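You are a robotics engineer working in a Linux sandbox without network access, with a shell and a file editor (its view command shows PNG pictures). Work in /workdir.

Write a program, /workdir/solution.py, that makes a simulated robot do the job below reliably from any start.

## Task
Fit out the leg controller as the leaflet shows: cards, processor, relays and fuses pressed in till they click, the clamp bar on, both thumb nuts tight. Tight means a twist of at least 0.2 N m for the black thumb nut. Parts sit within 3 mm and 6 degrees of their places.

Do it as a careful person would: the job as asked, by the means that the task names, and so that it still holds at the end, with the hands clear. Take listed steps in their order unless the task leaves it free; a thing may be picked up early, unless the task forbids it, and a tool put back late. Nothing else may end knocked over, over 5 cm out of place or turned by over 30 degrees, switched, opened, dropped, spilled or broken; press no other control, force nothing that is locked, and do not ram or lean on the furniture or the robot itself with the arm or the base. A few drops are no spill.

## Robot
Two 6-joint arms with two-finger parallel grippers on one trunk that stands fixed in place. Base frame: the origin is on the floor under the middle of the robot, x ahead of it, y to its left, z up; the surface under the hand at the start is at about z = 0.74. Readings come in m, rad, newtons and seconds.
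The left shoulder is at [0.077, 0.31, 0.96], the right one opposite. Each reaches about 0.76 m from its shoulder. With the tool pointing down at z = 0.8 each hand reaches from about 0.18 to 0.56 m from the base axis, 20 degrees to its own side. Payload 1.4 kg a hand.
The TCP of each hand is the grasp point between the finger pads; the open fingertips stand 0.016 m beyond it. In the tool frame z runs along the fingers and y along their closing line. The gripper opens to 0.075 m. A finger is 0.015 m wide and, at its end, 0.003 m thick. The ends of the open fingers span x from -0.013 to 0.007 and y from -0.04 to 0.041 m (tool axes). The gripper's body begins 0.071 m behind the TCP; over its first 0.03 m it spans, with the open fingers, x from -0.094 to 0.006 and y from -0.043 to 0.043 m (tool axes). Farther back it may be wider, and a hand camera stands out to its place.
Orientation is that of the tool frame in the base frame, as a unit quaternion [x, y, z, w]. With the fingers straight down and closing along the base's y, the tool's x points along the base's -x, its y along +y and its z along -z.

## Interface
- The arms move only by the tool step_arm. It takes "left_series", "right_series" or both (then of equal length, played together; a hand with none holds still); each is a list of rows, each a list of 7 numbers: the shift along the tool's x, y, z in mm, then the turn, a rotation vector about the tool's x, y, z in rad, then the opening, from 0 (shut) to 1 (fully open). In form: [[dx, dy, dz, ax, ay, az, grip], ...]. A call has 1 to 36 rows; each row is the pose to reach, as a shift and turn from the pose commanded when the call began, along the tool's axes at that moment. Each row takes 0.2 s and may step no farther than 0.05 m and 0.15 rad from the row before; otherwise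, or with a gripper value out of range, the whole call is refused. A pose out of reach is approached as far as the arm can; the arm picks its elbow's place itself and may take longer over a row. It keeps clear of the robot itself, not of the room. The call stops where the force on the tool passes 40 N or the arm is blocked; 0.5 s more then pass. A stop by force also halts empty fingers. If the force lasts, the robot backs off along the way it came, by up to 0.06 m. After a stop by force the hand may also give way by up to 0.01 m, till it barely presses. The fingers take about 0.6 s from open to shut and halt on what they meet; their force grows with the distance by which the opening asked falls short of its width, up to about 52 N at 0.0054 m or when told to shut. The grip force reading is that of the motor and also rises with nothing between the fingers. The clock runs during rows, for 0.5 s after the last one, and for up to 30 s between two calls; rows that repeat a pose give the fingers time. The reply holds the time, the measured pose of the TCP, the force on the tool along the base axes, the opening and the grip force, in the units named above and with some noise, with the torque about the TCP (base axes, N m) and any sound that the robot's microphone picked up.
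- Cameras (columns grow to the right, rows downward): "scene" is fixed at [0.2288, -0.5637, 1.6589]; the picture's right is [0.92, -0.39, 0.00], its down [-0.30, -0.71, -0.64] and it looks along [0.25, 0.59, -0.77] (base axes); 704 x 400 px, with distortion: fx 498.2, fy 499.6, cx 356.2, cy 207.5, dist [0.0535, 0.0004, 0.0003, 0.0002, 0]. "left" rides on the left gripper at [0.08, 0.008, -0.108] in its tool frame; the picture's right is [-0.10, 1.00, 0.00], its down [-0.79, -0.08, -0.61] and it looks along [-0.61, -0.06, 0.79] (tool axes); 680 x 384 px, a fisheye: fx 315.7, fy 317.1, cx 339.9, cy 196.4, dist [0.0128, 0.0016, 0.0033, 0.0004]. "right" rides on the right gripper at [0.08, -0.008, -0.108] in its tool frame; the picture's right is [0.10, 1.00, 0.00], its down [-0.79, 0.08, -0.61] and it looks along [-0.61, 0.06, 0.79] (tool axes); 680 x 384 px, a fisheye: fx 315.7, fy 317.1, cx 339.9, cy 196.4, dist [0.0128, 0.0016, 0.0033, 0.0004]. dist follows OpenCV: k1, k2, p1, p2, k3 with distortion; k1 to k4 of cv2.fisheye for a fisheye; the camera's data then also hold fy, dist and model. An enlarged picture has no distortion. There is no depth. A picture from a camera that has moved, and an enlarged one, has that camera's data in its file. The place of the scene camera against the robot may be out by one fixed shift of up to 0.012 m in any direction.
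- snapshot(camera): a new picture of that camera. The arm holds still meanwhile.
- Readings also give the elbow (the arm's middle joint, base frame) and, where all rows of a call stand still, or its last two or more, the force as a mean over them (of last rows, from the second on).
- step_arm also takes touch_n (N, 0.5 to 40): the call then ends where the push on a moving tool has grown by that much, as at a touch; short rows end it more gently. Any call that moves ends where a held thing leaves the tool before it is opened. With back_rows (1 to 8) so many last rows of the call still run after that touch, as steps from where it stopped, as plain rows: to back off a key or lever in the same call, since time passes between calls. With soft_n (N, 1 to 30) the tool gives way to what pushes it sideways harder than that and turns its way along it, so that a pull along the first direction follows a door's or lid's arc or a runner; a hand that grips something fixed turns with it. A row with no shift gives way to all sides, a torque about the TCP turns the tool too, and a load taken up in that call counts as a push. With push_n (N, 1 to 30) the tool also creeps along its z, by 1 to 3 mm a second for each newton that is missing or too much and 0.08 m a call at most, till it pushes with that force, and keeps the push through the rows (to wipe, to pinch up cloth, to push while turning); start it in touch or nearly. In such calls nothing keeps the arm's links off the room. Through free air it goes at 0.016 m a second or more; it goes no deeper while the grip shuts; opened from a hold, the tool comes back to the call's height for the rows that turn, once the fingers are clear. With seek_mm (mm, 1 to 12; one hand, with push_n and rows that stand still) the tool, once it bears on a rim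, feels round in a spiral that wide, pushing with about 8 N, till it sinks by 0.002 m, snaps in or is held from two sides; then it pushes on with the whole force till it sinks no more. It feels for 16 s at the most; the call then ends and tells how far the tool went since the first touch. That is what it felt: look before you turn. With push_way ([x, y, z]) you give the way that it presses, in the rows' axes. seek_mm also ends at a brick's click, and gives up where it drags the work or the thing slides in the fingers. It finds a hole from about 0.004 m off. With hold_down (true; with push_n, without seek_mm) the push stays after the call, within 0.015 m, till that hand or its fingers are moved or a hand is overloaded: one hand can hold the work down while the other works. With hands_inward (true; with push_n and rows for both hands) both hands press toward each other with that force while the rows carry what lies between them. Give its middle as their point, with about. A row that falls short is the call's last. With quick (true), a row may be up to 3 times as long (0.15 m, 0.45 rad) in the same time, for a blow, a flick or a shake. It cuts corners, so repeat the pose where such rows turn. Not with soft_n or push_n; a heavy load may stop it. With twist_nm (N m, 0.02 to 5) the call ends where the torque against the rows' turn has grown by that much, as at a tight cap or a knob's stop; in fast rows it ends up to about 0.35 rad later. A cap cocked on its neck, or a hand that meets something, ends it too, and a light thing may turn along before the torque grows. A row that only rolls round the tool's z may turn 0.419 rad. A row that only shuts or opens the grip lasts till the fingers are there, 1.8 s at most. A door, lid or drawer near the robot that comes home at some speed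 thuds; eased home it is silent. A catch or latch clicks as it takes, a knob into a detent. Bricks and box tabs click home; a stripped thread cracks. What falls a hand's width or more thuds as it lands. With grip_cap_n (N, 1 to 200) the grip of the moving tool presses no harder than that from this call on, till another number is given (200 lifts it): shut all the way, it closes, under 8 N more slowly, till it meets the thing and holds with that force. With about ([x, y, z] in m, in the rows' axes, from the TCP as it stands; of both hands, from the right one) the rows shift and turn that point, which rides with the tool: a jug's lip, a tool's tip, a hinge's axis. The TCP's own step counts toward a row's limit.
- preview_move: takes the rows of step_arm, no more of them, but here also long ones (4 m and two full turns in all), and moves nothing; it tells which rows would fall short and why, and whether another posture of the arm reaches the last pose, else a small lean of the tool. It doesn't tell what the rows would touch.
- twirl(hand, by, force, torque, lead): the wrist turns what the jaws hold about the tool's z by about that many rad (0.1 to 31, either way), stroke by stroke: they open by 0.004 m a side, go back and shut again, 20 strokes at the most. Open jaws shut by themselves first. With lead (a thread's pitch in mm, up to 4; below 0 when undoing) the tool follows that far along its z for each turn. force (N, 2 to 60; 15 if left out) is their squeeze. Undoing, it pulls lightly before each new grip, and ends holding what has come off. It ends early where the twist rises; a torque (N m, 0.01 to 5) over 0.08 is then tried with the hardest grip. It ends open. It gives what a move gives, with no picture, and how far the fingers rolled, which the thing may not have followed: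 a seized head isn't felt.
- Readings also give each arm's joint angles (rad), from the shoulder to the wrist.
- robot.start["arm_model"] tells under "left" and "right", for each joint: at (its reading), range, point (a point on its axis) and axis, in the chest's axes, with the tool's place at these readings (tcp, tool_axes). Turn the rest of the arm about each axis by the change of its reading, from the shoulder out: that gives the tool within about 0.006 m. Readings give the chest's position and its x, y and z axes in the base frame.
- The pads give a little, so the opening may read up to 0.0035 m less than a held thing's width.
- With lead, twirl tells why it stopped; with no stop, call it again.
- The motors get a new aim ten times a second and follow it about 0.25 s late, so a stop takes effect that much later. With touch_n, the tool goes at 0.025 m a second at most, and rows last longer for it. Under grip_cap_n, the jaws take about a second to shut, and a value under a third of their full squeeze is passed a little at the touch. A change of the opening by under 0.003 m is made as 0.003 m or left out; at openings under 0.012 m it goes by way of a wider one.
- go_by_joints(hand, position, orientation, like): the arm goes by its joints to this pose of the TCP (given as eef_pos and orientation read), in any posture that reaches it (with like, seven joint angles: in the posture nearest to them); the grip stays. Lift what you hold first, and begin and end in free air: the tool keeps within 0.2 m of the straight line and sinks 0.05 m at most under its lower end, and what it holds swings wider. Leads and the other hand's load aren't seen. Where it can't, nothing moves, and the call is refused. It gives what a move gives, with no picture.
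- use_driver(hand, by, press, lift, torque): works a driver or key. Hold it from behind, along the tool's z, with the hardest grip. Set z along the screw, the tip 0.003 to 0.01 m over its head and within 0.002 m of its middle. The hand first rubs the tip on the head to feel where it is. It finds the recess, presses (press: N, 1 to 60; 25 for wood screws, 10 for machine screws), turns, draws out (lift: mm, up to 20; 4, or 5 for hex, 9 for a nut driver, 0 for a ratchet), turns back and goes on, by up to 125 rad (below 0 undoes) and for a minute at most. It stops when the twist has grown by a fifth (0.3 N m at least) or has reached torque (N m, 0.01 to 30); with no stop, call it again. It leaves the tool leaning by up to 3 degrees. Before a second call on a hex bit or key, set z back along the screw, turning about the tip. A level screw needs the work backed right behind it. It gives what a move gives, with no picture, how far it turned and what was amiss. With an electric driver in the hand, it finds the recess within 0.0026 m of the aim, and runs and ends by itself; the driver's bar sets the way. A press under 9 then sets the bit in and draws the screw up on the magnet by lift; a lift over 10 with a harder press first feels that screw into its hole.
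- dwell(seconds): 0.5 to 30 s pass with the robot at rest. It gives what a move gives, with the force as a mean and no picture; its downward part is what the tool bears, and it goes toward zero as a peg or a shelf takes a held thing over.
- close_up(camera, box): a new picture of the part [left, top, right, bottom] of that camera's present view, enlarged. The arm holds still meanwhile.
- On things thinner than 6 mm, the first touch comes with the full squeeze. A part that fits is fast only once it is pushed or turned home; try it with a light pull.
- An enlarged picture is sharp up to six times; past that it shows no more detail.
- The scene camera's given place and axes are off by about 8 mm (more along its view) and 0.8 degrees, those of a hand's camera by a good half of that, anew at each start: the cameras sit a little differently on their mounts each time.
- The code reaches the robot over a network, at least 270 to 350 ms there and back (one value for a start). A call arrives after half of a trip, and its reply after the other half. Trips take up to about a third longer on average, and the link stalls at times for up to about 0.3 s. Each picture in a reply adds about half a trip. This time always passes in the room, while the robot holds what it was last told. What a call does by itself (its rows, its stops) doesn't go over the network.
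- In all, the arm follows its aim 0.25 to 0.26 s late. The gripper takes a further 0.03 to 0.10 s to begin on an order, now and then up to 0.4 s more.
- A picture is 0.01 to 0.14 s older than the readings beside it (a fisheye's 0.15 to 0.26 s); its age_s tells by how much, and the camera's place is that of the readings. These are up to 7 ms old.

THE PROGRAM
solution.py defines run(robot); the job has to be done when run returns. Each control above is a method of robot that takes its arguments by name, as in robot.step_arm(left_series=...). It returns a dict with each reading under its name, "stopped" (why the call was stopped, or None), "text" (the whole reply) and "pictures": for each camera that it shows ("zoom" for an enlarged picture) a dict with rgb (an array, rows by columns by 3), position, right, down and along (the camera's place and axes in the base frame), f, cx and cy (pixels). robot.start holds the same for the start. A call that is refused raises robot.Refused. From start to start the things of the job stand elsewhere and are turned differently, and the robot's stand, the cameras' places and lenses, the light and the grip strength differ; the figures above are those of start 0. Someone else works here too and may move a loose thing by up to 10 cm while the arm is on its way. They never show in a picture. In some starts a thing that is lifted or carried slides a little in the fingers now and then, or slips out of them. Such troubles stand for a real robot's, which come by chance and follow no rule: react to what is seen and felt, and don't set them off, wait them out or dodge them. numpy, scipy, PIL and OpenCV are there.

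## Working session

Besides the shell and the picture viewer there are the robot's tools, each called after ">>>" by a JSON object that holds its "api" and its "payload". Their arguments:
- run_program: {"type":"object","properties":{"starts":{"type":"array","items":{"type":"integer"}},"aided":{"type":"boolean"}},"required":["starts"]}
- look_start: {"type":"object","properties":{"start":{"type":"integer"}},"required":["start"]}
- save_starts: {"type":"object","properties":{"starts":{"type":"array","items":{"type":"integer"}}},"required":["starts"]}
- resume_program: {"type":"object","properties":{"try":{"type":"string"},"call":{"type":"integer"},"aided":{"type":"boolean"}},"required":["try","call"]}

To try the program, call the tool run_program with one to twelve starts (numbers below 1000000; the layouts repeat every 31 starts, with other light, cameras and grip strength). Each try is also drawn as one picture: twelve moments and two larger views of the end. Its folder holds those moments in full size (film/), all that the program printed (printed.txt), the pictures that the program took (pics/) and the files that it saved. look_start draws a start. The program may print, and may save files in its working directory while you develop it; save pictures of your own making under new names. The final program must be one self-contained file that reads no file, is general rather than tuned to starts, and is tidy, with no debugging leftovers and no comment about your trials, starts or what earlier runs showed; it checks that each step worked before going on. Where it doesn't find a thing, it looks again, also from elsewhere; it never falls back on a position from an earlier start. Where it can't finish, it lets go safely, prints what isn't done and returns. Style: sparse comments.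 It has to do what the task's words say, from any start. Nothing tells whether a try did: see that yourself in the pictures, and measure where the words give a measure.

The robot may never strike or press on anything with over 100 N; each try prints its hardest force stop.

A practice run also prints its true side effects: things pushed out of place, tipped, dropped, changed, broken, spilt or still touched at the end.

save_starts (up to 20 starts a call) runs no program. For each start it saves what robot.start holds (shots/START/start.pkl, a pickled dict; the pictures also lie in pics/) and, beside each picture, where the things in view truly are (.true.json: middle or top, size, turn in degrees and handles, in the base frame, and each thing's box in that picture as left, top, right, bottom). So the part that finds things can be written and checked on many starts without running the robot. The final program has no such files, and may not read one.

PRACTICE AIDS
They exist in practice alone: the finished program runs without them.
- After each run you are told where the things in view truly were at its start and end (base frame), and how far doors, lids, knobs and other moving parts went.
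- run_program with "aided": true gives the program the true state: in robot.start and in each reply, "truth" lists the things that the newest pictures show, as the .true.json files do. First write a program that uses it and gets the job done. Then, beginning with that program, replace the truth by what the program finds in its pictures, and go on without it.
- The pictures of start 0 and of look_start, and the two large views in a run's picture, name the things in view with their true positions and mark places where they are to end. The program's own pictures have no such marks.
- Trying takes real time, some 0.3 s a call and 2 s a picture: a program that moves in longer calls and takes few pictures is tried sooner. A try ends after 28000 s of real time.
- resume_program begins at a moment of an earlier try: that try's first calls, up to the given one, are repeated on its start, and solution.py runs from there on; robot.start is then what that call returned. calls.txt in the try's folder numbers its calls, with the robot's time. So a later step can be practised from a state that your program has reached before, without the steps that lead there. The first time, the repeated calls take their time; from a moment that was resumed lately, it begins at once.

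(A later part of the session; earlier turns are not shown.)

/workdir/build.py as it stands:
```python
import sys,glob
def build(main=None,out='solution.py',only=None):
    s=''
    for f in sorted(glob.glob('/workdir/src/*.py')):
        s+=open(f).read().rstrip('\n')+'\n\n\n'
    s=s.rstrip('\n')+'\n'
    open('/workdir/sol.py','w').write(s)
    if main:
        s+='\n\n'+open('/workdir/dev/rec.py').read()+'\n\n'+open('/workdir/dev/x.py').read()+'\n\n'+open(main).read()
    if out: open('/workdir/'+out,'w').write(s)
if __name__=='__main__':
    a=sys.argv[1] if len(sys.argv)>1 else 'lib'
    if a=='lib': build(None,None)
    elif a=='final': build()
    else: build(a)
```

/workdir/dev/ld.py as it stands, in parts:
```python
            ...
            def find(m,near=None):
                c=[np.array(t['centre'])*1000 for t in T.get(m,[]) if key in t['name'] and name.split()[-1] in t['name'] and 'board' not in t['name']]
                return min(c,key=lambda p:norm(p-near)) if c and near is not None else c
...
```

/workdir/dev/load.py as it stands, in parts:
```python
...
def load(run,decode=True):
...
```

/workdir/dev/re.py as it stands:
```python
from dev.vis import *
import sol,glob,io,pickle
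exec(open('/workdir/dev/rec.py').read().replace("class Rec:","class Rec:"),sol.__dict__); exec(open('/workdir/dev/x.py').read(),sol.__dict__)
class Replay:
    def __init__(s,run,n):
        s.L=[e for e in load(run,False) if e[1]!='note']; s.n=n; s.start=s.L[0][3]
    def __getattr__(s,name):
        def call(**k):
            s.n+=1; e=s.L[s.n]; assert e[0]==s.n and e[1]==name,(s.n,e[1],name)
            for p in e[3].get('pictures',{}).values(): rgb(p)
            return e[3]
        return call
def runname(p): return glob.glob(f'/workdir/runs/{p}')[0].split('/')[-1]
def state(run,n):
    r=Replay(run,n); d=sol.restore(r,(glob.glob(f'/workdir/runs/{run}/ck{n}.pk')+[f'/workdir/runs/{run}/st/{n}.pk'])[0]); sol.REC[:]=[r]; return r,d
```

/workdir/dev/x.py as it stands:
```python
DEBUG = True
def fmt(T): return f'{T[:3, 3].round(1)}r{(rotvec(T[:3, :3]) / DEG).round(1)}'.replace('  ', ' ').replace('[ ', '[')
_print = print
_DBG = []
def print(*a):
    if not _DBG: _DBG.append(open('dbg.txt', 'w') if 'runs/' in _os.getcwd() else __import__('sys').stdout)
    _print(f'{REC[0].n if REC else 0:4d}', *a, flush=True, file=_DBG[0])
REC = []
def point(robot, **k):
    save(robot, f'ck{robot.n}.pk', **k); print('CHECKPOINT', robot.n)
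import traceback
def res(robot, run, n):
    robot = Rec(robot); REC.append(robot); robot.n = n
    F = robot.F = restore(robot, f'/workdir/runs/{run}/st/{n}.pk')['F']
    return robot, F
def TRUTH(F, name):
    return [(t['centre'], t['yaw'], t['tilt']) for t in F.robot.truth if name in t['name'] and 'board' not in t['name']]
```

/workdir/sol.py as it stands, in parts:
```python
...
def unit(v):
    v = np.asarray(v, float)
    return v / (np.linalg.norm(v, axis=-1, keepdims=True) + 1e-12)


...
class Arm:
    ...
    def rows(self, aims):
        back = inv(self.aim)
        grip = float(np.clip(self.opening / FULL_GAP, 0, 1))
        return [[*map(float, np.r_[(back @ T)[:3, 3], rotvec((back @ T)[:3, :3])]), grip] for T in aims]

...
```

```bash
cd /workdir && export OMP_NUM_THREADS=1 OPENBLAS_NUM_THREADS=1; python3 -m dev.tx 045_start7 right 360 361 362 363 364 365 366 367 373 391; python3 -m dev.tx 045_start7 left 368 374; W=220 dev/lg 045_start9 620 634; python3 -m dev.tx 045_start9 right 627 628 629
```

```text
360 step_arm  q [0.105, 0.787, 0.0, 1.447, 0.913, 0.834, 0.799] tq [0.0, 0.11, 0.11]
    left joints allow a turn about the tool's z of: [0.0, 0.0]
361 step_arm [0.   0.   0.   0.   0.   0.   0.48] q [0.105, 0.787, 0.0, 1.447, 0.913, 0.834, 0.799] tq [0.0, -0.03, 0.01]
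    right joints allow a turn about the tool's z of: [1.222, 0.0]
362 step_arm [  0.02  -2.2  -55.95  -0.    -0.     0.     0.48] q [0.105, 0.787, 0.0, 1.447, 0.913, 0.834, 0.799] tq [-0.05, -0.03, -0.02]
    right hand out of reach, approached as far as the arm can: row 1 (row 1: the arm would meet the other arm; short by 0.003 m and 0.0 rad) | right joints allow a turn about the tool's z of: [1.222, 0.0]
363 step_arm  q [0.105, 0.787, 0.0, 1.447, 0.913, 0.834, 0.799] tq [-0.09, 0.0, -0.02]
    left joints allow a turn about the tool's z of: [0.349, -1.222]
364 step_arm  q [0.105, 0.787, 0.0, 1.447, 0.913, 0.808, 0.801] tq [0.03, 0.0, 0.02]
    left joints allow a turn about the tool's z of: [0.349, -3.665]
365 step_arm  q [0.105, 0.787, 0.0, 1.447, 0.913, 0.808, 0.801] tq [0.03, 0.01, 0.0]
    left joints allow a turn about the tool's z of: [0.349, -3.665]
366 step_arm [0.   0.   0.   0.   0.   0.   0.48] q [0.105, 0.787, 0.0, 1.447, 0.913, 0.808, 0.801] tq [0.02, -0.03, 0.01]
    right joints allow a turn about the tool's z of: [1.222, -2.967]
367 step_arm [ 25.     2.04 -34.61  -0.02   0.02   0.     0.48] q [0.086, 0.723, 0.0, 1.471, 0.942, 0.831, 0.785] tq [-0.04, -0.03, -0.04]
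    right hand out of reach, approached as far as the arm can: row 9 (row 9: the arm would meet the other arm; short by 0.006 m and 0.0 rad) | right joints allow a turn about the tool's z of: [1.222, 0.0]
373 step_arm [ 34.35   4.65 -39.86  -0.03   0.05   0.01   0.48] q [0.068, 0.661, 0.0, 1.473, 1.019, 0.771, 0.759] tq [-0.08, 0.0, -0.05]
    right hand out of reach, approached as far as the arm can: row 7 (row 7: the arm would meet the other arm; short by 0.006 m and 0.0 rad) | right joints allow a turn about the tool's z of: [1.222, -2.967]
391 step_arm [ 37.     3.9  -30.34  -0.03   0.04   0.02   0.48] q [-0.005, 0.522, 0.0, 1.431, 1.337, 0.564, 0.665] tq [-0.06, 0.13, -0.09]
    right hand out of reach, approached as far as the arm can: row 5 (row 5: the arm would meet the other arm; short by 0.004 m and 0.0 rad) | right joints allow a turn about the tool's z of: [0.0, -2.269]
368 step_arm [-7.97 -9.2   6.59  0.03 -0.02  0.01  0.  ] q [1.052, 0.829, 0.0, 1.159, 0.77, 2.084, -1.597] tq [-0.05, -0.1, -0.04]
    left hand out of reach, approached as far as the arm can: row 1 (row 1: the arm would meet the other arm; short by 0.007 m and 0.017 rad) | left joints allow a turn about the tool's z of: [0.0, -3.665]
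374 step_arm [-10.37 -11.31  10.86   0.04  -0.04   0.02   0.  ] q [1.063, 0.808, 0.0, 1.037, 0.922, 2.061, -1.597] tq [-0.03, -0.04, -0.05]
    left hand out of reach, approached as far as the arm can: row 1 (row 1: the arm would meet the other arm; short by 0.006 m and 0.017 rad) | left joints allow a turn about the tool's z of: [0.0, -1.047]
 626 ! stopped short None
 628 TROUBLE Trouble the right arm was stopped short 
 631 bring left inf 9.0 ('[-89.1 0. -2.4]r[0. 135. 0.]', '[344.4 -94.8 855. ]r[-44.2 24.6 96.7]')
627 step_arm [0.   0.   0.   0.   0.   0.   0.37] q [0.073, 0.281, 0.0, 1.852, 1.143, 1.25, 1.421] tq [0.26, -0.02, 0.04]
    right joints allow a turn about the tool's z of: [0.0, -1.92]
628 step_arm [  1.92   0.29 -55.06  -0.    -0.    -0.     0.37] q [0.042, 0.281, 0.0, 1.672, 1.344, 1.264, 1.395] tq [0.03, -0.04, 0.0]
    right joints allow a turn about the tool's z of: [0.524, -2.094]
629 step_arm  q [0.042, 0.281, 0.0, 1.672, 1.344, 1.264, 1.395] tq [0.01, -0.03, -0.04]
    left joints allow a turn about the tool's z of: [1.571, -2.618]
```

View /workdir/runs/045_start7/film.png

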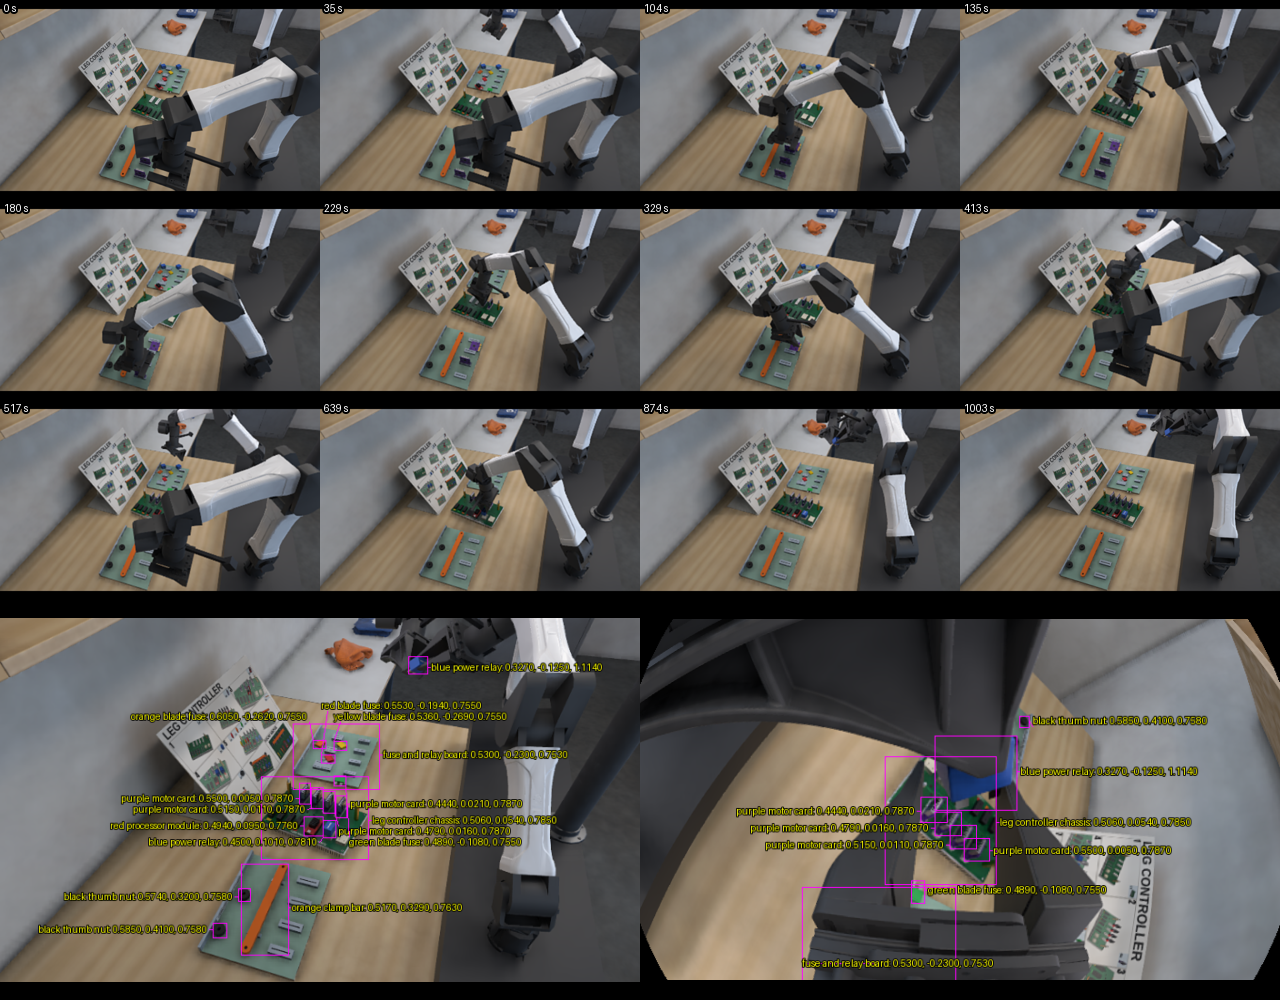

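```bash
cd /workdir && export OMP_NUM_THREADS=1 OPENBLAS_NUM_THREADS=1; cat > dev/oor.py <<'E'
from dev.re import *
import re as _re
for run in sorted(sum([glob.glob(f'/workdir/runs/{p}_start*') for p in sys.argv[1:]],[])):
    run=run.split('/')[-1]
    if run=='045_start7': continue
    try: L=[e for e in load(run,False) if e[1]!='note']
    except Exception as e: continue
    for n,name,k,r in L:
        for l in r['text'].split('\n'):
            if 'out of reach' in l:
                h=l.split()[0]; rows=k.get(h+'_series')
                print(run,n,h,len(rows) if rows else '',np.round(rows[-1][:3],1) if rows else '',l[l.find('can:')+4:][:150])
E
python3 -m dev.oor 03? 04?; W=220 dev/lg 045_start9 604 628; cat src/45_space.py
```

```text
031_start0 129 right 7 [ 2.1  1.  12.4]  row 5 (row 5: the arm would meet the other arm; short by 0.004 m and 0.0 rad)
031_start0 130 right 3 [0.9 0.6 4.2]  row 2 (row 2: the arm would meet the other arm; short by 0.005 m and 0.0 rad)
031_start0 145 right 6 [ 1.9  0.9 11.6]  row 3 (row 3: the arm would meet the other arm; short by 0.003 m and 0.0 rad)
031_start0 146 right 4 [1.2 0.1 6.3]  row 2 (row 2: the arm would meet the other arm; short by 0.004 m and 0.0 rad)
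031_start0 151 right 4 [ -4.2  -3.5 -22.7]  row 2 (row 2: joint 4 at its end (1 is at the shoulder); short by 0.005 m and 0.0 rad)
031_start0 161 right 7 [ 1.2  1.1 12.8]  row 4 (row 4: the arm would meet the other arm; short by 0.004 m and 0.0 rad)
031_start0 162 right 4 [0.9 0.9 6.1]  row 2 (row 2: the arm would meet the other arm; short by 0.004 m and 0.0 rad)
031_start0 167 right 5 [ -4.7  -3.6 -23.3]  row 3 (row 3: joint 4 at its end (1 is at the shoulder); short by 0.005 m and 0.0 rad)
031_start0 177 right 7 [ 1.4  1.4 12.8]  row 5 (row 5: the arm would meet the other arm; short by 0.005 m and 0.0 rad)
031_start0 178 right 4 [1.1 1.3 4.9]  row 2 (row 2: the arm would meet the other arm; short by 0.004 m and 0.0 rad)
031_start0 183 right 5 [ -4.1  -4.5 -26.4]  row 4 (row 4: joint 4 at its end (1 is at the shoulder); short by 0.009 m and 0.0 rad)
031_start0 194 right 6 [ 0.8  1.  10.5]  row 3 (row 3: the arm would meet the other arm; short by 0.004 m and 0.0 rad)
031_start0 195 right 4 [1.  1.  5.6]  row 2 (row 2: the arm would meet the other arm; short by 0.004 m and 0.0 rad)
031_start0 200 right 5 [ -6.   -7.1 -30.4]  row 3 (row 3: joint 4 at its end (1 is at the shoulder); short by 0.008 m and 0.0 rad)
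031_start0 211 right 6 [ 0.8  0.7 11.4]  row 4 (row 4: the arm would meet the other arm; short by 0.005 m and 0.0 rad)
031_start0 212 right 4 [0.1 0.4 5.7]  row 2 (row 2: the arm would meet the other arm; short by 0.004 m and 0.0 rad)
031_start0 217 right 5 [ -3.1  -5.7 -28.6]  row 3 (row 3: joint 4 at its end (1 is at the shoulder); short by 0.009 m and 0.0 rad)
031_start0 227 right 7 [ 0.6  0.7 12.5]  row 4 (row 4: the arm would meet the other arm; short by 0.003 m and 0.0 rad)
031_start0 228 right 4 [0.7 0.4 5.1]  row 3 (row 3: the arm would meet the other arm; short by 0.005 m and 0.0 rad)
031_start0 244 right 7 [ 0.3  1.  12.6]  row 3 (row 3: the arm would meet the other arm; short by 0.003 m and 0.0 rad)
031_start0 245 right 4 [0.3 0.9 6.5]  row 2 (row 2: the arm would meet the other arm; short by 0.004 m and 0.0 rad)
031_start0 250 right 7 [ -2.   -5.1 -41.7]  row 2 (row 2: joint 4 at its end (1 is at the shoulder); short by 0.01 m and 0.0 rad)
031_start0 260 right 5 [1.1 1.1 9.1]  row 4 (row 4: the arm would meet the other arm; short by 0.005 m and 0.0 rad)
031_start0 261 right 3 [0.2 0.2 4.5]  row 2 (row 2: the arm would meet the other arm; short by 0.005 m and 0.0 rad)
031_start0 276 right 6 [ 0.9  1.9 10.8]  row 3 (row 3: the arm would meet the other arm; short by 0.003 m and 0.0 rad)
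031_start0 277 right 4 [0.5 0.8 6. ]  row 2 (row 2: the arm would meet the other arm; short by 0.004 m and 0.0 rad)
031_start0 282 right 5 [ -2.8  -5.1 -26.6]  row 3 (row 3: joint 4 at its end (1 is at the shoulder); short by 0.009 m and 0.0 rad)
031_start0 292 right 6 [ 1.6  1.6 11.3]  row 4 (row 4: the arm would meet the other arm; short by 0.005 m and 0.0 rad)
031_start0 293 right 4 [1.1 0.9 5.6]  row 2 (row 2: the arm would meet the other arm; short by 0.004 m and 0.0 rad)
031_start0 309 right 6 [ 0.6  1.  11.8]  row 2 (row 2: the arm would meet the other arm; short by 0.004 m and 0.0 rad)
031_start14 476 left 4 [-2.1 -2.   7.7]  row 2 (row 2: joint 4 at its end (1 is at the shoulder); short by 0.004 m and 0.017 rad)
031_start9 61 left 2 [0. 0. 0.]  row 2 (row 2: the arm can't take that pose from this posture; short by 0.0 m and 0.0 rad)
032_start14 386 left 2 [ 2.3 -1.8 -2. ]  row 1 (row 1: the arm can't take that pose from this posture; short by 0.003 m and 0.052 rad)
038_start0 137 right 4 [-0.5 -0.1  6. ]  row 2 (row 2: the arm would meet the other arm; short by 0.004 m and 0.0 rad)
038_start0 138 right 5 [-1.1 -0.2 10.3]  row 2 (row 2: the arm would meet the other arm; short by 0.005 m and 0.0 rad)
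039_start14 476 left 30 [170.1  83.7 -70.3]  row 8 (row 8: the arm can't take that pose from this posture; short by 0.006 m and 0.122 rad)
045_start9 626 right 7 [ 0.4  0.7 12.9]  row 5 (row 5: the arm would meet the other arm; short by 0.004 m and 0.0 rad)
 604 pushed? 0.36 0.34 [-0. 3.5 -3.5]
 606 inspect clamp bar 0.74 0 [559.8 328.2 761. ]r[-1.8 -2.3 90.7] 3 [0.3 0.8 0.6]
 606 plan clamp bar 8.1 ('left', '[45. 0. 10.]r[180. 0. 0.]', 20.0, '[558.8 373.1 770. ]r[125.3 126.9 3.2]')
 615 miss [-0.5 -0. -0.3]
 616 shut 18.9 20.0
 619 bring left inf 7.8 ('[-84.7 0. 15.7]r[173.9 0. 46.6]', '[330.4 -107.9 855.1]r[-8.2 15. 102.2]')
 626 ! stopped short None
 628 TROUBLE Trouble the right arm was stopped short 
# ---------------------------------------------------------------- room to move

def hand_points():
    """Points on the fingers' ends and on the rest of the hand; the last column is the finger (-1, 1) or 0."""
    zs, swept, thick = np.array(FINGER[::-1]).T
    ends, rest = [], []
    for z in (16, 13, 10, 6, 2, -3, -9, -15, -22, -30, -38, -46, -56):
        edge, out = np.interp(z, zs, swept), np.interp(z, zs, thick)
        across = np.linspace(edge, FINGER_EDGE, int((FINGER_EDGE - edge) / (4 if z > 0 else 8 if z > -25 else 14)) + 2)
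        (ends if z > -25 else rest).extend((x, s * y, z, s) for x in across for y in (0, out) for s in (-1, 1))
    rest += [(x, y, z, 0) for x in np.linspace(-94, 6, 8) for y in np.linspace(-48, 48, 8) for z in (-66, -80)
             if z == -66 or x in (-94, 6) or abs(y) == 48]
    rest += [(-44 + 32 * math.cos(a), 32 * math.sin(a), z, 0) for a in np.arange(8) * math.pi / 4
             for z in range(-95, -215, -22)]
    rest += [(x, y, z, 0) for x in (64, 80, 98) for y in (-22, 0, 22) for z in (-92, -112, -132)]
    rest += [(x, y, -130, 0) for x in (0, 16, 32, 48) for y in (-14, 14)]
    return np.array(ends), np.array(rest)


FINGER_POINTS, BODY_POINTS = hand_points()
HAND_POINTS = np.vstack([FINGER_POINTS[::3], BODY_POINTS])
TIP_POINTS = FINGER_POINTS[FINGER_POINTS[:, 2] == TIP_Z]


def hand_at(poses, gaps, points):
    sideways = np.reshape(gaps, (-1, 1, 1)) / 2 * points[None, :, 3:] * poses[:, None, :3, 1]
    return spread(poses, points[:, :3]) + sideways


def swept_edge(z):
    return np.minimum(0.92 * z - 20.2, 1.85 * z + 13.5)


def hand_distance(pts, gap, spare=0.0):
    """How far points in the tool's frame are from the fingers, which may open by `spare` a side, and from the rest."""
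    x, y, z = pts[..., 0], np.abs(pts[..., 1]), pts[..., 2]
    most = functools.partial(functools.reduce, np.maximum)
    out = y - gap / 2
    thick = np.minimum(np.maximum(5.55 - 0.183 * z, 3.5 - 0.41 * z), 22.8)
    finger = most([z - TIP_Z, x - FINGER_EDGE, 0.73 * (swept_edge(z) - x), pad_relief(z) - out,
                   0.95 * (out - thick - spare), -56 - z])
    palm = most([np.abs(x + 44) - 50, y - np.maximum(48, gap / 2 + 23), np.abs(z + 67) - 13])
    wrist = most([np.hypot(x + 44, y) - 32, np.abs(z + 150) - 70])
    camera = most([np.abs(x - 80) - 18, y - 22, np.abs(z + 113) - 21])
    stalk = most([np.abs(x - 21) - 41, y - 14, np.abs(z + 130) - 16])
    return finger, functools.reduce(np.minimum, [palm, wrist, camera, stalk])


def hands_apart(A, gap_a, B, gaps_b, spare=4.0):
    """The play between a hand at A and each of the hands at B; their bodies count as larger than they are."""
    gaps_b = np.broadcast_to(gaps_b, len(B))
    play = np.full(len(B), -1.0)
    i = np.arange(len(B))
    to_a = np.float32(inv(A) @ B)
    for points, margin in ((BODY_POINTS[::5], 7), (FINGER_POINTS, 0), (BODY_POINTS, 7)):
        found = np.full(len(i), np.inf)
        for poses, gap, other in ((to_a[i], gaps_b[i], gap_a), (np.linalg.inv(to_a[i]), gap_a, gaps_b[i, None])):
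            outer = np.abs(points[:, 1]) > 0
            wide = np.float32(points + np.outer(outer * points[:, 3] * spare, [0, 1, 0, 0]))
            finger, body = hand_distance(hand_at(poses, np.float32(gap), wide), np.float32(other), spare)
            found = np.minimum(found, np.minimum(finger - margin / 2, body - 7).min(1, initial=np.inf))
        play[i] = np.where(play[i] < 0, found, np.minimum(play[i], found))
        i = i[found > 0]
    return play


def arm_links(hand, q):
    joints = fk(hand, q)[1]
    return np.vstack([np.linspace(joints[2], joints[3], 6), np.linspace(joints[3], joints[4], 3)])


class Heights:
    """For every spot of the table, the top of whatever lies within each of several distances."""
    CORNER, SIZE = np.array([150, -780]), np.array([750, 1560])
    RADII = np.array([0, 1, 2, 3, 5, 8, 14])

    def __init__(self, things):
        top = np.full(self.SIZE, TABLE, np.float32)
        for model, T in things:
            wire = apply(T, model.wire(1.0))
            (x0, y0), (x1, y1) = np.floor(wire[:, :2].min(0)), np.ceil(wire[:, :2].max(0))
            spots = np.stack(np.meshgrid(np.arange(x0, x1), np.arange(y0, y1), [TABLE]), -1).reshape(-1, 3)
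            eye = np.array([(x0 + x1) / 2, (y0 + y1) / 2, TABLE + 20000])
            depth = model.cast(apply(inv(T), eye), (spots - eye) @ T[:3, :3] / 20000)[0]
            spots[:, 2] = np.maximum(eye[2] - depth, TABLE)
            pts = np.vstack([wire, spots])
            np.maximum.at(top.reshape(-1), self.cells(pts), np.float32(pts[:, 2]))
        self.tops = [top.reshape(-1)]
        for r in range(1, self.RADII[-1] + 1):
            top = cv2.dilate(top, cv2.getStructuringElement(cv2.MORPH_CROSS if r % 2 else cv2.MORPH_RECT, (3, 3)))
            if r in self.RADII:
                self.tops.append(top.reshape(-1))

    def cells(self, pts):
        ij = np.clip((pts[..., :2] - self.CORNER + 0.5).astype(np.int32), 0, self.SIZE - 1)
        return ij[..., 0] * self.SIZE[1] + ij[..., 1]

    def above(self, pts, within=0):
        """How high each point is over all that lies within that distance of it."""
        return pts[..., 2] - self.tops[int(np.searchsorted(self.RADII, within))][self.cells(pts)]

    def sideways(self, pts):
        """For each set of points, how far it could shift sideways without touching; -1 if it touches already."""
        cells, z = self.cells(pts), pts[..., 2]
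        free = sum((top[cells] < z).all(-1) for top in self.tops[:5])
        return np.r_[-1, self.RADII][free]

    def room(self, poses, gaps):
        """The sideways play of the fingers at each tool pose; -1 where they would touch."""
        gaps = np.broadcast_to(gaps, len(poses))
        play = np.full(len(poses), -1)
        i = np.flatnonzero(self.above(hand_at(poses, gaps, TIP_POINTS)).min(1) > 0.4)
        play[i] = self.sideways(hand_at(poses[i], gaps[i], FINGER_POINTS))
        return play

    def crowding(self, poses, gaps):
        """What it costs that the rest of the hand comes near things at each tool pose; inf where it is too near."""
        pts = hand_at(poses, gaps, BODY_POINTS)
        near, far = BODY_POINTS[:, 2] > -60, BODY_POINTS[:, 2] < -85
        free = np.minimum((self.above(pts, 8) + 5 * near - 6 * far).min(1), self.above(pts[:, far], 14).min(1) - 4)
        return np.where(free > 8, 2.5 * np.maximum(1 - (free - 8) / 22, 0) ** 2, np.inf)

    def settled(self, model, T):
        """The pose T raised or lowered till the model rests on what is under it."""
        wire = model.wire(2.0)
        pts = apply(T, wire)
        afloat = self.above(pts).min()
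        beside = [self.above(pts[wire[:, 2] >= 0] + d) for d in 3 * np.array([EX, -EX, EY, -EY])]
        sunk = -min(np.max(beside, axis=0).min(), pts[:, 2].min() - TABLE)
        return shifted(T, EZ * (sunk if 0 < sunk < 6 else -afloat if 0 < afloat < 8 else 0))

    def in_sight(self, eyes, target):
        steps = np.linspace(14, 110, 17)[:, None]
        return (self.above(target + unit(eyes - target)[:, None] * steps) > 0).all(1)


def vantage(arm, heights, target, distance, seen_from=(), raised=17 * DEG):
    """Joint readings from which the hand's camera sees the target well, and not as the earlier views did."""
    grid = np.array([(0.0, 0.0)] + [(t * DEG, a * 22.5 * DEG) for t in (14, 27, 40, 52) for a in range(16)])
    tilt, azimuth = grid.T
    back = np.c_[np.sin(tilt) * np.cos(azimuth), np.sin(tilt) * np.sin(azimuth), np.cos(tilt)]
    aside = frame([0, -math.sin(raised), math.cos(raised)], EY).T
    rolls = np.array([rot(EZ * a * 15 * DEG) @ aside for a in range(24)])
    R = (np.array([frame(-b, np.array([0.31, 0.95, 0])) for b in back])[:, None] @ rolls).reshape(-1, 3, 3)
    back, tilt = np.repeat(back, 24, axis=0), np.repeat(tilt, 24)
    for far in distance * np.array([1, 1.3, 1.7, 2.2]):
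        eyes = target + far * back
        poses = poses_of(R, eyes) @ inv(arm.mount)
        q, margin = arm.joints(poses)
        i = np.flatnonzero((margin > 0.08) & (poses[:, 0, 3] > 230) & (poses[:, 2, 2] < -0.3))
        i = i[heights.above(hand_at(poses[i], FULL_GAP, HAND_POINTS), 14).min(1) > 25]
        if len(i):
            cost = 0.25 * np.abs(q[i] - arm.q).sum(1) + 2 * tilt[i] ** 2 + 0.2 * np.abs(q[i, 4:]).sum(1)
            cost += 3 * ~heights.in_sight(eyes[i], target) + 3 * np.maximum(0.25 - margin[i], 0)
            for eye in seen_from:
                cost += 6 * np.maximum(0.65 - np.arccos(np.clip(back[i] @ unit(eye - target), -1, 1)), 0)
            return q[i[cost.argmin()]], cost.min() + 4 * (far / distance - 1)
    return None, np.inf
```

```bash
cd /workdir && cat > dev/p3.py <<'E'
def run(robot):
    import itertools
    out=open('dbg.txt','w')
    for h in ('right','left'):
        for d in [(0,0,-1),(1,0,-1),(-1,0,-1),(0,1,-1),(0,-1,-1),(0,.3,-1),(0,-.3,-1),(.3,0,-1),(-.3,0,-1),(1,0,0),(-1,0,0),(0,1,0),(0,-1,0)]:
          for steps in ((1,3,6,10,15,21,28,36,45,55),(20,40,55)):
            g=0.48 if h=='right' else 0
            rows=[[*map(float,unit(np.array(d,float))*s),0,0,0,g] for s in steps]
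            r=robot.preview_move(**{h+'_series':rows})
            _print(h,d,len(steps),r['text'].replace('\n',' | ')[:330],file=out,flush=True)
    for g in (0.3,0.6,1.0):
        rows=[[0,0,-s,0,0,0,g] for s in (1,3,6,10,15,21,28,36,45,55)]
        r=robot.preview_move(right_series=rows)
        _print(g,r['text'].replace('\n',' | ')[:330],list(r.keys()),file=out,flush=True)
E
python3 build.py dev/p3.py
```

```text
(no output)
```

>>> {"api": "resume_program", "payload": {"try": "045_start7", "call": 361, "aided": true}}

```text
start 7: the program ran to its end; ended at 802 s after 55 calls; force stops 0; side effects: ctl relay is still touched; picture: runs/046_start7/film.png
truly, at the start (base frame, m): leg controller chassis middle [0.506, 0.054, 0.785], turned 171.0 degrees; orange clamp bar middle [0.517, 0.329, 0.763], turned -88.0 degrees; purple motor card middle [0.449, 0.408, 0.775], turned -88.0 degrees; purple motor card middle [0.45, 0.352, 0.775], turned -88.0 degrees; purple motor card middle [0.452, 0.296, 0.775], turned -88.0 degrees; purple motor card middle [0.437, 0.27, 0.76], turned 91.0 degrees; yellow blade fuse middle [0.536, -0.269, 0.755], turned 50.0 degrees; green blade fuse middle [0.489, -0.108, 0.755], turned 91.0 degrees; orange blade fuse middle [0.605, -0.262, 0.755], turned -19.0 degrees; red blade fuse middle [0.553, -0.194, 0.755], turned 41.0 degrees; blue power relay middle [0.503, -0.345, 0.762], turned -111.0 degrees; blue power relay middle [0.6, -0.32, 0.762], turned -48.0 degrees; red processor module middle [0.556, -0.115, 0.762], turned -125.0 degrees; black thumb nut middle [0.574, 0.32, 0.758], turned -76.0 degrees; black thumb nut middle [0.585, 0.41, 0.758], turned -73.0 degrees; motor card board middle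 [0.509, 0.328, 0.753], turned -88.0 degrees
truly, at the end (base frame, m): leg controller chassis middle [0.506, 0.054, 0.785], turned 171.0 degrees; orange clamp bar middle [0.517, 0.329, 0.763], turned -88.0 degrees; purple motor card middle [0.479, 0.016, 0.787], turned 171.0 degrees; purple motor card middle [0.55, 0.005, 0.787], turned 171.0 degrees; purple motor card middle [0.444, 0.021, 0.787], turned 171.0 degrees; purple motor card middle [0.515, 0.011, 0.787], turned 171.0 degrees; yellow blade fuse middle [0.536, -0.269, 0.755], turned 50.0 degrees; green blade fuse middle [0.489, -0.108, 0.755], turned 91.0 degrees; orange blade fuse middle [0.605, -0.262, 0.755], turned -19.0 degrees; red blade fuse middle [0.553, -0.194, 0.755], turned 41.0 degrees; blue power relay middle [0.45, 0.101, 0.781], turned 171.0 degrees; blue power relay middle [0.443, -0.112, 0.86], turned -62.0 degrees; red processor module middle [0.494, 0.095, 0.776], turned 171.0 degrees; black thumb nut middle [0.574, 0.32, 0.758], turned -76.0 degrees; black thumb nut middle [0.585, 0.41, 0.758], turned -73.0 degrees; fuse and relay board middle [0.53, -0.23, 0.753], turned -90.0 degrees
```

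```bash
cd /workdir && cat runs/046_start7/dbg.txt | cut -c1-260
```

```text
right (0, 0, -1) 10 right hand would fall short: row 3, 4, 5, 6, 7, 8, 9, 10 (row 3: the arm would meet the other arm; short by 0.006 m and 0.0 rad; another posture of the arm reaches the last pose)
right (0, 0, -1) 3 right hand would fall short: row 1, 2, 3 (row 1: the arm would meet the other arm; short by 0.02 m and 0.0 rad; another posture of the arm reaches the last pose)
right (1, 0, -1) 10 right hand would fall short: row 3, 4, 5, 6, 7, 8, 9, 10 (row 3: the arm would meet the other arm; short by 0.006 m and 0.0 rad; no clear posture reaches the last pose from here; it does with the tool turned by [-0.192, 0.122, 0.122] rad ab
right (1, 0, -1) 3 right hand would fall short: row 1, 2, 3 (row 1: the arm would meet the other arm; short by 0.02 m and 0.0 rad; no clear posture reaches the last pose from here; it does with the tool turned by [-0.192, 0.122, 0.122] rad about the base axes)
right (-1, 0, -1) 10 every row is in reach
right (-1, 0, -1) 3 every row is in reach
right (0, 1, -1) 10 every row is in reach
right (0, 1, -1) 3 every row is in reach
right (0, -1, -1) 10 right hand would fall short: row 3, 4, 5, 6, 7, 8, 9, 10 (row 3: the arm would meet the other arm; short by 0.006 m and 0.0 rad; no clear posture reaches the last pose from here; it does with the tool turned by [-0.017, 0.192, 0.175] rad a
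right (0, -1, -1) 3 right hand would fall short: row 1, 2, 3 (row 1: the arm would meet the other arm; short by 0.02 m and 0.0 rad; no clear posture reaches the last pose from here; it does with the tool turned by [-0.017, 0.192, 0.175] rad about the base axes
right (0, 0.3, -1) 10 right hand would fall short: row 3, 4, 5, 6, 7, 8, 9, 10 (row 3: the arm would meet the other arm; short by 0.006 m and 0.0 rad; another posture of the arm reaches the last pose)
right (0, 0.3, -1) 3 right hand would fall short: row 1, 2, 3 (row 1: the arm would meet the other arm; short by 0.02 m and 0.0 rad; another posture of the arm reaches the last pose)
right (0, -0.3, -1) 10 right hand would fall short: row 3, 4, 5, 6, 7, 8, 9, 10 (row 3: the arm would meet the other arm; short by 0.006 m and 0.0 rad; another posture of the arm reaches the last pose)
right (0, -0.3, -1) 3 right hand would fall short: row 1, 2, 3 (row 1: the arm would meet the other arm; short by 0.02 m and 0.0 rad; another posture of the arm reaches the last pose)
right (0.3, 0, -1) 10 right hand would fall short: row 3, 4, 5, 6, 7, 8, 9, 10 (row 3: the arm would meet the other arm; short by 0.006 m and 0.0 rad; another posture of the arm reaches the last pose)
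right (0.3, 0, -1) 3 right hand would fall short: row 1, 2, 3 (row 1: the arm would meet the other arm; short by 0.02 m and 0.0 rad; another posture of the arm reaches the last pose)
right (-0.3, 0, -1) 10 right hand would fall short: row 3, 4, 5, 6, 7, 8, 9, 10 (row 3: the arm would meet the other arm; short by 0.006 m and 0.0 rad; another posture of the arm reaches the last pose)
right (-0.3, 0, -1) 3 right hand would fall short: row 1, 2, 3 (row 1: the arm would meet the other arm; short by 0.02 m and 0.0 rad; another posture of the arm reaches the last pose)
right (1, 0, 0) 10 right hand would fall short: row 3, 4, 5, 6, 7, 8, 9, 10 (row 3: the arm would meet the other arm; short by 0.006 m and 0.0 rad; no clear posture reaches the last pose from here; it does with the tool turned by [-0.192, 0.122, 0.122] rad abo
right (1, 0, 0) 3 right hand would fall short: row 1, 2, 3 (row 1: the arm would meet the other arm; short by 0.02 m and 0.0 rad; no clear posture reaches the last pose from here; it does with the tool turned by [-0.192, 0.122, 0.122] rad about the base axes)
right (-1, 0, 0) 10 every row is in reach
right (-1, 0, 0) 3 every row is in reach
right (0, 1, 0) 10 every row is in reach
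right (0, 1, 0) 3 every row is in reach
right (0, -1, 0) 10 right hand would fall short: row 3, 4, 5, 6, 7, 8, 9, 10 (row 3: the arm would meet the other arm; short by 0.006 m and 0.0 rad; no clear posture reaches the last pose from here; it does with the tool turned by [-0.017, 0.192, 0.175] rad ab
right (0, -1, 0) 3 right hand would fall short: row 1, 2, 3 (row 1: the arm would meet the other arm; short by 0.02 m and 0.0 rad; no clear posture reaches the last pose from here; it does with the tool turned by [-0.017, 0.192, 0.175] rad about the base axes)
left (0, 0, -1) 10 every row is in reach
left (0, 0, -1) 3 every row is in reach
left (1, 0, -1) 10 every row is in reach
left (1, 0, -1) 3 every row is in reach
left (-1, 0, -1) 10 every row is in reach
left (-1, 0, -1) 3 every row is in reach
left (0, 1, -1) 10 every row is in reach
left (0, 1, -1) 3 every row is in reach
left (0, -1, -1) 10 every row is in reach
left (0, -1, -1) 3 every row is in reach
left (0, 0.3, -1) 10 every row is in reach
left (0, 0.3, -1) 3 every row is in reach
left (0, -0.3, -1) 10 every row is in reach
left (0, -0.3, -1) 3 every row is in reach
left (0.3, 0, -1) 10 every row is in reach
left (0.3, 0, -1) 3 every row is in reach
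left (-0.3, 0, -1) 10 every row is in reach
left (-0.3, 0, -1) 3 every row is in reach
left (1, 0, 0) 10 left hand would fall short: row 2, 3, 4, 5, 6, 7, 8, 9, 10 (row 2: the arm would meet the other arm; short by 0.003 m and 0.0 rad; another posture of the arm reaches the last pose)
left (1, 0, 0) 3 left hand would fall short: row 1, 2, 3 (row 1: the arm would meet the other arm; short by 0.02 m and 0.0 rad; another posture of the arm reaches the last pose)
left (-1, 0, 0) 10 every row is in reach
left (-1, 0, 0) 3 every row is in reach
left (0, 1, 0) 10 left hand would fall short: row 3, 4, 5, 6, 10 (row 3: the arm would meet the other arm; short by 0.005 m and 0.0 rad; no clear posture reaches the last pose from here; it does with the tool turned by [-0.035, -0.262, -0.017] rad about the ba
left (0, 1, 0) 3 left hand would fall short: row 3 (row 3: the arm would meet the other arm; short by 0.007 m and 0.0 rad; no clear posture reaches the last pose from here; it does with the tool turned by [-0.035, -0.262, -0.017] rad about the base axes)
left (0, -1, 0) 10 left hand would fall short: row 4, 6 (row 4: the arm would meet the other arm; short by 0.004 m and 0.0 rad; another posture of the arm reaches the last pose)
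left (0, -1, 0) 3 every row is in reach
0.3 right hand would fall short: row 3, 4, 5, 6, 7, 8, 9, 10 (row 3: the arm would meet the other arm; short by 0.006 m and 0.0 rad; another posture of the arm reaches the last pose) ['stopped', 'text', 'right hand would fall short', 'truth', 'pictures']
0.6 right hand would fall short: row 3, 4, 5, 6, 7, 8, 9, 10 (row 3: the arm would meet the other arm; short by 0.006 m and 0.0 rad; another posture of the arm reaches the last pose) ['stopped', 'text', 'right hand would fall short', 'truth', 'pictures']
1.0 right hand would fall short: row 3, 4, 5, 6, 7, 8, 9, 10 (row 3: the arm would meet the other arm; short by 0.006 m and 0.0 rad; another posture of the arm reaches the last pose) ['stopped', 'text', 'right hand would fall short', 'truth', 'pictures']
```

```bash
cd /workdir && W=170 dev/lg 045_start6 512 660 | grep -v anchored | head -90; cat src/27_kinds.py
```

```text
 512 time orange fuse 904 86
 517 inspect green fuse 0.65 0.39 [465.5 -115.9 756.3]r[-68. 71.6 66.4] 4 [-0.4 0.1 2. ]
 517 plan green fuse 5.8 ('right', '[-14.5 0. 9.7]r[109.6 0. 142.8]', 28.8, '[466. -105.9 769.8]r[-123.3 -117. -14.8]')
 527 miss [ 1.1 0.9 -3. ]
 528 shut 28.2 28.8
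 531 bring right inf 4.6 ('[0. 5. 25.2]r[110.4 110.4 -29.6]', '[462.5 -103. 855. ]r[-47.1 32.7 78.1]')
 533 pushed? 0.43 0.43 [0.8 0.5 0.6]
 533 bring right inf 4.5 ('[0. 5. 25.2]r[110.4 110.4 -29.6]', '[462.5 -103. 855. ]r[-47.1 32.7 78.1]')
 544 miss [-1.2 0. -0.1]
 545 shut 8.4 8.6
 550 bring left 0.9 0.9 False
 552 offset [0.2 0.4 39.6]r[-0.5 0.9 0.4]
 556 offset [-1.2 -2.2 21.8]r[-0.4 0. 0.1]
 562 landed [-0.6 -1. 10. ]r[-0.1 0. -0.1] [0. 0.]
 565 offset [-1. -0.7 10.9]r[-0.1 0.2 -0.1]
 569 offset [-1. -1.1 10.8]r[0. -0.5 -0.3]
 569 rests 0.3 0.4
 576 offset [-0.5 -0.3 21.5]r[-0.1 0.3 -0. ]
 583 landed [0.5 -1.5 10.1]r[-0.2 -0.1 0.1] [0. 0.]
 586 offset [0.7 -1.4 11.1]r[-0.5 0.1 0.2]
 590 offset [0.6 -1.7 11. ]r[-0.5 0. -0.7]
 590 rests 0.5 0.6
 596 offset [0.8 -0.1 23. ]r[-0.1 0.3 0.2]
 601 landed [-0.1 -0.5 9.7]r[0.1 -0.1 -0. ] [ 0.19 -0.2 ]
 604 offset [-0.5 0.2 10.3]r[-0.2 0. -0.2]
 608 offset [-0.3 -0.2 10.5]r[-0.7 -1.5 -0.2]
 608 rests -0.2 -0.2
 615 offset [-0.4 1.9 22. ]r[0.1 0.2 0.2]
 621 landed [-0.2 -0.3 9.5]r[-0.1 -0.1 -0.1] [-0.73 0.8 ]
 624 offset [-0.4 -0. 10.5]r[-0.2 -0.1 -0.2]
 628 offset [-0.1 -0.4 10.5]r[-1.3 -1.3 -0.3]
 628 rests -0.0 -0.0
 635 offset [-0. -2.2 25.5]r[-0.3 0.2 0. ]
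 642 landed [0.5 -1.5 10.2]r[-0.1 0. 0.1] [ 0.05 -0.68]
 645 offset [1.2 0.6 10.9]r[0. -0.1 0.2]
 649 offset [0.9 0.4 10.9]r[-0.3 -0.4 -0.9]
 649 rests 0.4 0.5
 653 TROUBLE Trouble the green fuse does not find its slots 
 656 bring left 3.0 3.0 False
 658 offset [0.6 1.8 30.3]r[0.6 -0.2 0.1]
CONTACT_HEIGHT = 5.4    # how high a part stands when it meets its contacts


class Kind:
    """A sort of part: its looks, its seats on the chassis, and the pairs of faces that it can be held by.

    A pair of faces is (axis, the box between them as three ranges, what it costs to use it).
    `travel` is how far the part sinks from where it first touches its seat;
    `fussiness` is the cost per mm of holding it off its middle meanwhile; `crown` is where to press it.
    """

    def __init__(self, name, model, colours, seats, travel, faces, crown=None, turns=1, fussiness=0.1):
        self.name, self.model, self.colours, self.travel, self.faces = name, model, colours, travel, faces
        self.seats = [pose(None, seat) for seat in seats]
        self.symmetries = np.array([pose(rot(EZ * 2 * math.pi * k / turns)) for k in range(turns)])
        self.round, self.fussiness, self.crown = turns > 4, fussiness, crown
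        self.body = (model.low[0] + model.high[0]) / 2
        self.mouth = (travel + CONTACT_HEIGHT) / 2

    def nearest(self, T, like):
        """Of the poses that look the same as T, the one that is turned most like another."""
        if self.round:
            return pose(frame(T[:3, 2], like[:3, 1]), T[:3, 3])
        return min(T @ self.symmetries, key=lambda S: angle(S[:3, :3], like[:3, :3]))

    def turn(self, A, B):
        return angle(self.nearest(A, B)[:3, :3], B[:3, :3])

    def tumbled(self, T):
        """The other ways that the body can lie in the same place."""
        out = []
        for R in Rotation.create_group('O').as_matrix():
            S = T @ pose(R, self.body - R @ self.body)
            if all(self.turn(S, other) > 0.5 for other in out):
                out.append(S)
        return out

    def laid_flat(self, T):
        up = T[:3, np.abs(T[2, :3]).argmax()]
        return turned(T, np.cross(up, EZ) * np.sign(up[2]), apply(T, self.body))


CARDS = Kind('motor card', CARD, ['purple', 'gold'], CARD_SEATS, 7.55,
             [(0, [(-1.2, 9), (-15, 15), (13, 36)], 0), (1, [(-0.8, 0.8), (-22, 22), (0, 38)], 0.3),
              (1, [(1, 9), (-15.1, 15.1), (13, 36)], 0.2), (2, [(-0.8, 0.8), (-2, 19), (-7.5, 38)], 4)], (2, 0, 38))
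PROCESSORS = Kind('processor', PROCESSOR, ['red', 'black'], [PROCESSOR_SEAT], 7.0,
                  [(0, [(-9, 9), (-9, 17), (4, 16)], 0), (1, [(-9, 9), (-9, 17), (4, 16)], 0),
                   (0, [(-14, 14), (-27, 27), (2.5, 4)], 0.4), (1, [(-14, 14), (-27, 27), (2.5, 4)], 0.8)], (0, 0, 16))
RELAYS = Kind('relay', RELAY, ['blue'], RELAY_SEATS, 10.0,
              [(0, [(-11, 11), (-14, 14), (0, 25)], 0), (1, [(-11, 11), (-14, 14), (0, 25)], 0),
               (2, [(-6.5, 6.5), (-11, 11), (-10, 25)], 4)], (0, 0, 25), turns=2)
FUSE_KINDS = [Kind(colour + ' fuse', FUSES[colour], [colour], [seat], 10.8,
                   [(0, [(-4.3, 4.3), (-14.4, 14.4), (0, 21)], 0), (1, [(-4.2, 4.2), (-14.4, 14.4), (0, 21)], 0),
                    (2, [(-0.4, 0.4), (-12, 12), (-10.8, 21)], 4)], (0, 0, 21), turns=2)
              for colour, seat in zip(FUSE_COLOURS, FUSE_SEATS)][::-1]
BARS = Kind('clamp bar', BAR, ['orange'], [(0, 42, POST_TOP)], STUD_TOP - POST_TOP,
            [(1, [(-90, 90), (-10, 10), (0, 8)], 0), (2, [(-90, 90), (-10, 10), (0, 8)], 1)], turns=2, fussiness=0)
NUTS = Kind('thumb nut', NUT, ['dark', 'gold'], [(*post, POST_TOP + BAR_HEIGHT) for post in POSTS],
            STUD_TOP - POST_TOP - BAR_HEIGHT,
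            [(1, [(-0.5, 0.5), (-12.7, 12.7), (5, 15)], 0), (2, [(-6, 6), (-6, 6), (0, 15)], 1)], turns=24)
HOLDERS = ([(CARDS, CARD_BOARD, (x, -58.1, 20.1)) for x in (-84, -28, 28, 84)] +
           [(PROCESSORS, FUSE_BOARD, (-72, 25, 19.3))] + [(RELAYS, FUSE_BOARD, (x, 24.9, 22)) for x in (5, 77)] +
           [(kind, FUSE_BOARD, (x, -62.1, 23.2)) for kind in FUSE_KINDS for x in (-84, -28, 28, 84)])
KINDS = [CARDS, PROCESSORS, RELAYS, *FUSE_KINDS, BARS, NUTS]
```

```bash
cd /workdir && export OMP_NUM_THREADS=1 OPENBLAS_NUM_THREADS=1; cat dev/hv.py dev/tr.py; python3 -m dev.hv 045_start6:556 045_start6:565 045_start6:604 045_start6:624; python3 -m dev.tr 045_start6 556 630 left "green blade" | head -40
```

```text
# python3 -m dev.hv RUN:call ... : held part drawn on the picture of that call (state just before it)
from dev.re import *
ims=[]
for a in sys.argv[1:]:
    run,n=a.split(':'); n=int(n); run=runname(run+'*') if '_' not in run else run
    r,d=state(run,n-1); F=d['F']; k=r.L[n][2]; arm=F.arms[HANDS.index(k['camera'])]
    view=F.look(arm)
    held=[a.part for a in F.arms if a.part]
    part=held[0] if held else min(F.world.parts,key=lambda p:norm(p.centre-arm.pose[:3,3]))
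    others=F.surroundings(part,arm)
    im=draw(view,[(part.model,part.pose)],others,a)
    ims.append(cv2.resize(im,(520,520),interpolation=cv2.INTER_AREA))
mont(ims,'/workdir/tmp/a.png',min(3,len(ims)))
# python3 -m dev.tr RUN a b hand : readings and leads between two calls
from dev.re import *
run,a,b=sys.argv[1],int(sys.argv[2]),int(sys.argv[3]); h=sys.argv[4]
L=[e for e in load(run,False) if e[1]!='note']
for n in range(a,b+1):
    _,name,k,r=L[n]
    if name=='close_up':
        print(n,'pic',[(t['name'],t['centre'],t['yaw'],t['tilt']) for t in r.get('truth',[]) if len(sys.argv)>5 and sys.argv[5] in t['name'] and 'board' not in t['name']]); continue
    rows=k.get(h+'_series')
    print(n,name,len(rows) if rows else '',np.array(rows[-1][:3]).round(1) if rows else '',(np.array(r[h+'_eef_pos'])*1000).round(1),r.get(h+'_mean force',r[h+'_contact_force']),round(r[h+'_finger_gap']*1000,1),{a:b for a,b in k.items() if 'series' not in a and a not in('push_way','like','position','orientation')},(r['stopped'] or '')[:60])
556 pic [('green blade fuse', [0.493, -0.033, 0.801], -99.0, 0)]
557 step_arm 3 [2.1 0.5 2.2] [487.9 -36.3 821.2] [0.4, 0.1, -0.4] 8.4 {} 
558 step_arm 3 [1.6 0.9 1.2] [487.  -35.5 818.8] [0.4, -0.4, 0.9] 8.4 {} 
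559 step_arm 4 [1.3 1.2 1.9] [487.7 -34.8 817.9] [-0.3, 1.1, 0.7] 8.4 {} 
560 step_arm 3 [0.5 1.3 0.7] [487.3 -34.2 816. ] [0.2, 1.3, -0.1] 8.4 {} 
561 step_arm 2 [0.7 0.4 1.5] [487.7 -34.6 815.9] [0.5, -0.3, 0.6] 8.4 {} 
562 step_arm 4 [1.5 1.  2.3] [488.6 -34.3 813.9] [1.6, -1.1, 3.0] 8.4 {} 
563 step_arm 11 [46.  13.7 15.4] [487.  -34.3 811.9] [-1.46, 1.27, 7.45] 8.4 {} 
564 step_arm 8 [-45.  -14.  -24.7] [488.2 -34.9 814.1] [0.5, 1.6, 0.3] 8.4 {} 
565 pic [('green blade fuse', [0.492, -0.032, 0.79], -100.0, 0)]
566 step_arm 11 [48.  16.  17.6] [486.3 -34.6 811.9] [-1.25, 0.7, 7.99] 8.4 {} 
567 step_arm 2 [0. 0. 0.] [486.3 -36.1 811.4] [-1.23, 0.84, 9.73] 8.4 {'push_n': 10, 'seek_mm': 4} 
568 go_by_joints   [487.7 -36.2 813.8] [-3.6, 2.6, 0.1] 8.4 {'hand': 'left'} 
569 pic [('green blade fuse', [0.492, -0.032, 0.79], -100.0, 0)]
570 step_arm 2 [-2.2  0.1 -2. ] [488.  -36.5 814.2] [-1.4, 0.7, 0.2] 8.4 {} 
571 step_arm 3 [-2.5  0.  -4.1] [487.4 -35.8 814.7] [0.8, -0.5, -0.8] 8.4 {} 
572 step_arm 4 [-4.6 -0.4 -6.6] [486.  -36.3 822.1] [-0.9, 2.6, -0.7] 8.4 {} 
573 step_arm 6 [-4.4  0.2 -4.4] [487.4 -35.3 827.5] [0.0, -0.3, -1.0] 8.4 {} 
574 step_arm 3 [1.8 2.1 2.2] [488.3 -35.1 826.6] [0.6, -2.3, 0.6] 8.4 {} 
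575 step_arm 3 [1.2 1.9 0.9] [488.1 -33.7 825.2] [1.5, -1.7, 0.0] 8.4 {} 
576 pic [('green blade fuse', [0.491, -0.032, 0.801], -99.0, 1)]
577 step_arm 4 [2.4 0.3 3.6] [488.  -33.3 823.4] [0.3, -0.9, 0.7] 8.4 {} 
578 step_arm 7 [3.6 0.2 4.8] [487.9 -33.  820.9] [-0.1, -0.7, 0.2] 8.4 {} 
579 step_arm 4 [1.8 0.1 2.4] [487.  -32.7 818.4] [-1.7, 1.7, -0.1] 8.4 {} 
580 step_arm 3 [ 0.4 -0.3  1.1] [487.  -33.1 818.5] [-1.2, -0.2, 0.5] 8.4 {} 
581 step_arm 2 [ 1.  -0.1  1.6] [487.3 -32.9 815.7] [-2.0, 1.1, 0.1] 8.4 {} 
582 step_arm 2 [0.5 0.2 1.1] [487.9 -33.2 814.5] [0.5, -0.3, 1.0] 8.4 {} 
583 step_arm 3 [1.1 0.2 1.3] [488.2 -33.8 814.2] [-0.6, 0.8, 1.4] 8.4 {} 
584 step_arm 11 [47.8 13.7 14.5] [486.5 -34.1 812.3] [0.35, 0.21, 8.06] 8.4 {} 
585 step_arm 8 [-45.5 -13.2 -24.7] [487.8 -34.6 814.5] [0.1, 0.6, 0.1] 8.4 {} 
586 pic [('green blade fuse', [0.492, -0.031, 0.791], -99.0, 1)]
587 step_arm 11 [48.7 14.6 16.8] [486.3 -34.2 812.4] [-0.87, 0.83, 8.12] 8.4 {} 
588 step_arm 2 [0. 0. 0.] [487.3 -33.2 811.9] [-1.2, 0.67, 9.7] 8.4 {'push_n': 10, 'seek_mm': 4} 
589 go_by_joints   [488.5 -34.1 814.8] [-1.2, 0.8, -1.3] 8.4 {'hand': 'left'} 
590 pic [('green blade fuse', [0.493, -0.031, 0.791], -100.0, 1)]
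591 step_arm 2 [-2.  -0.9 -2.3] [488.4 -34.  815.2] [5.4, -3.8, -0.9] 8.4 {} 
592 step_arm 3 [-2.5 -0.2 -3.9] [487.6 -33.5 815.3] [0.6, 0.1, -0.9] 8.4 {} 
593 step_arm 4 [-4.6 -1.  -6.6] [487.3 -33.3 821.4] [-0.3, 0.4, -0.8] 8.4 {} 
594 step_arm 6 [-4.5 -0.6 -5.3] [488.4 -34.1 828.2] [-0.2, -0.3, -1.8] 8.4 {} 
595 step_arm 3 [3.4 0.2 1.6] [486.7 -33.6 827.1] [3.5, -2.0, 0.3] 8.4 {} 
```

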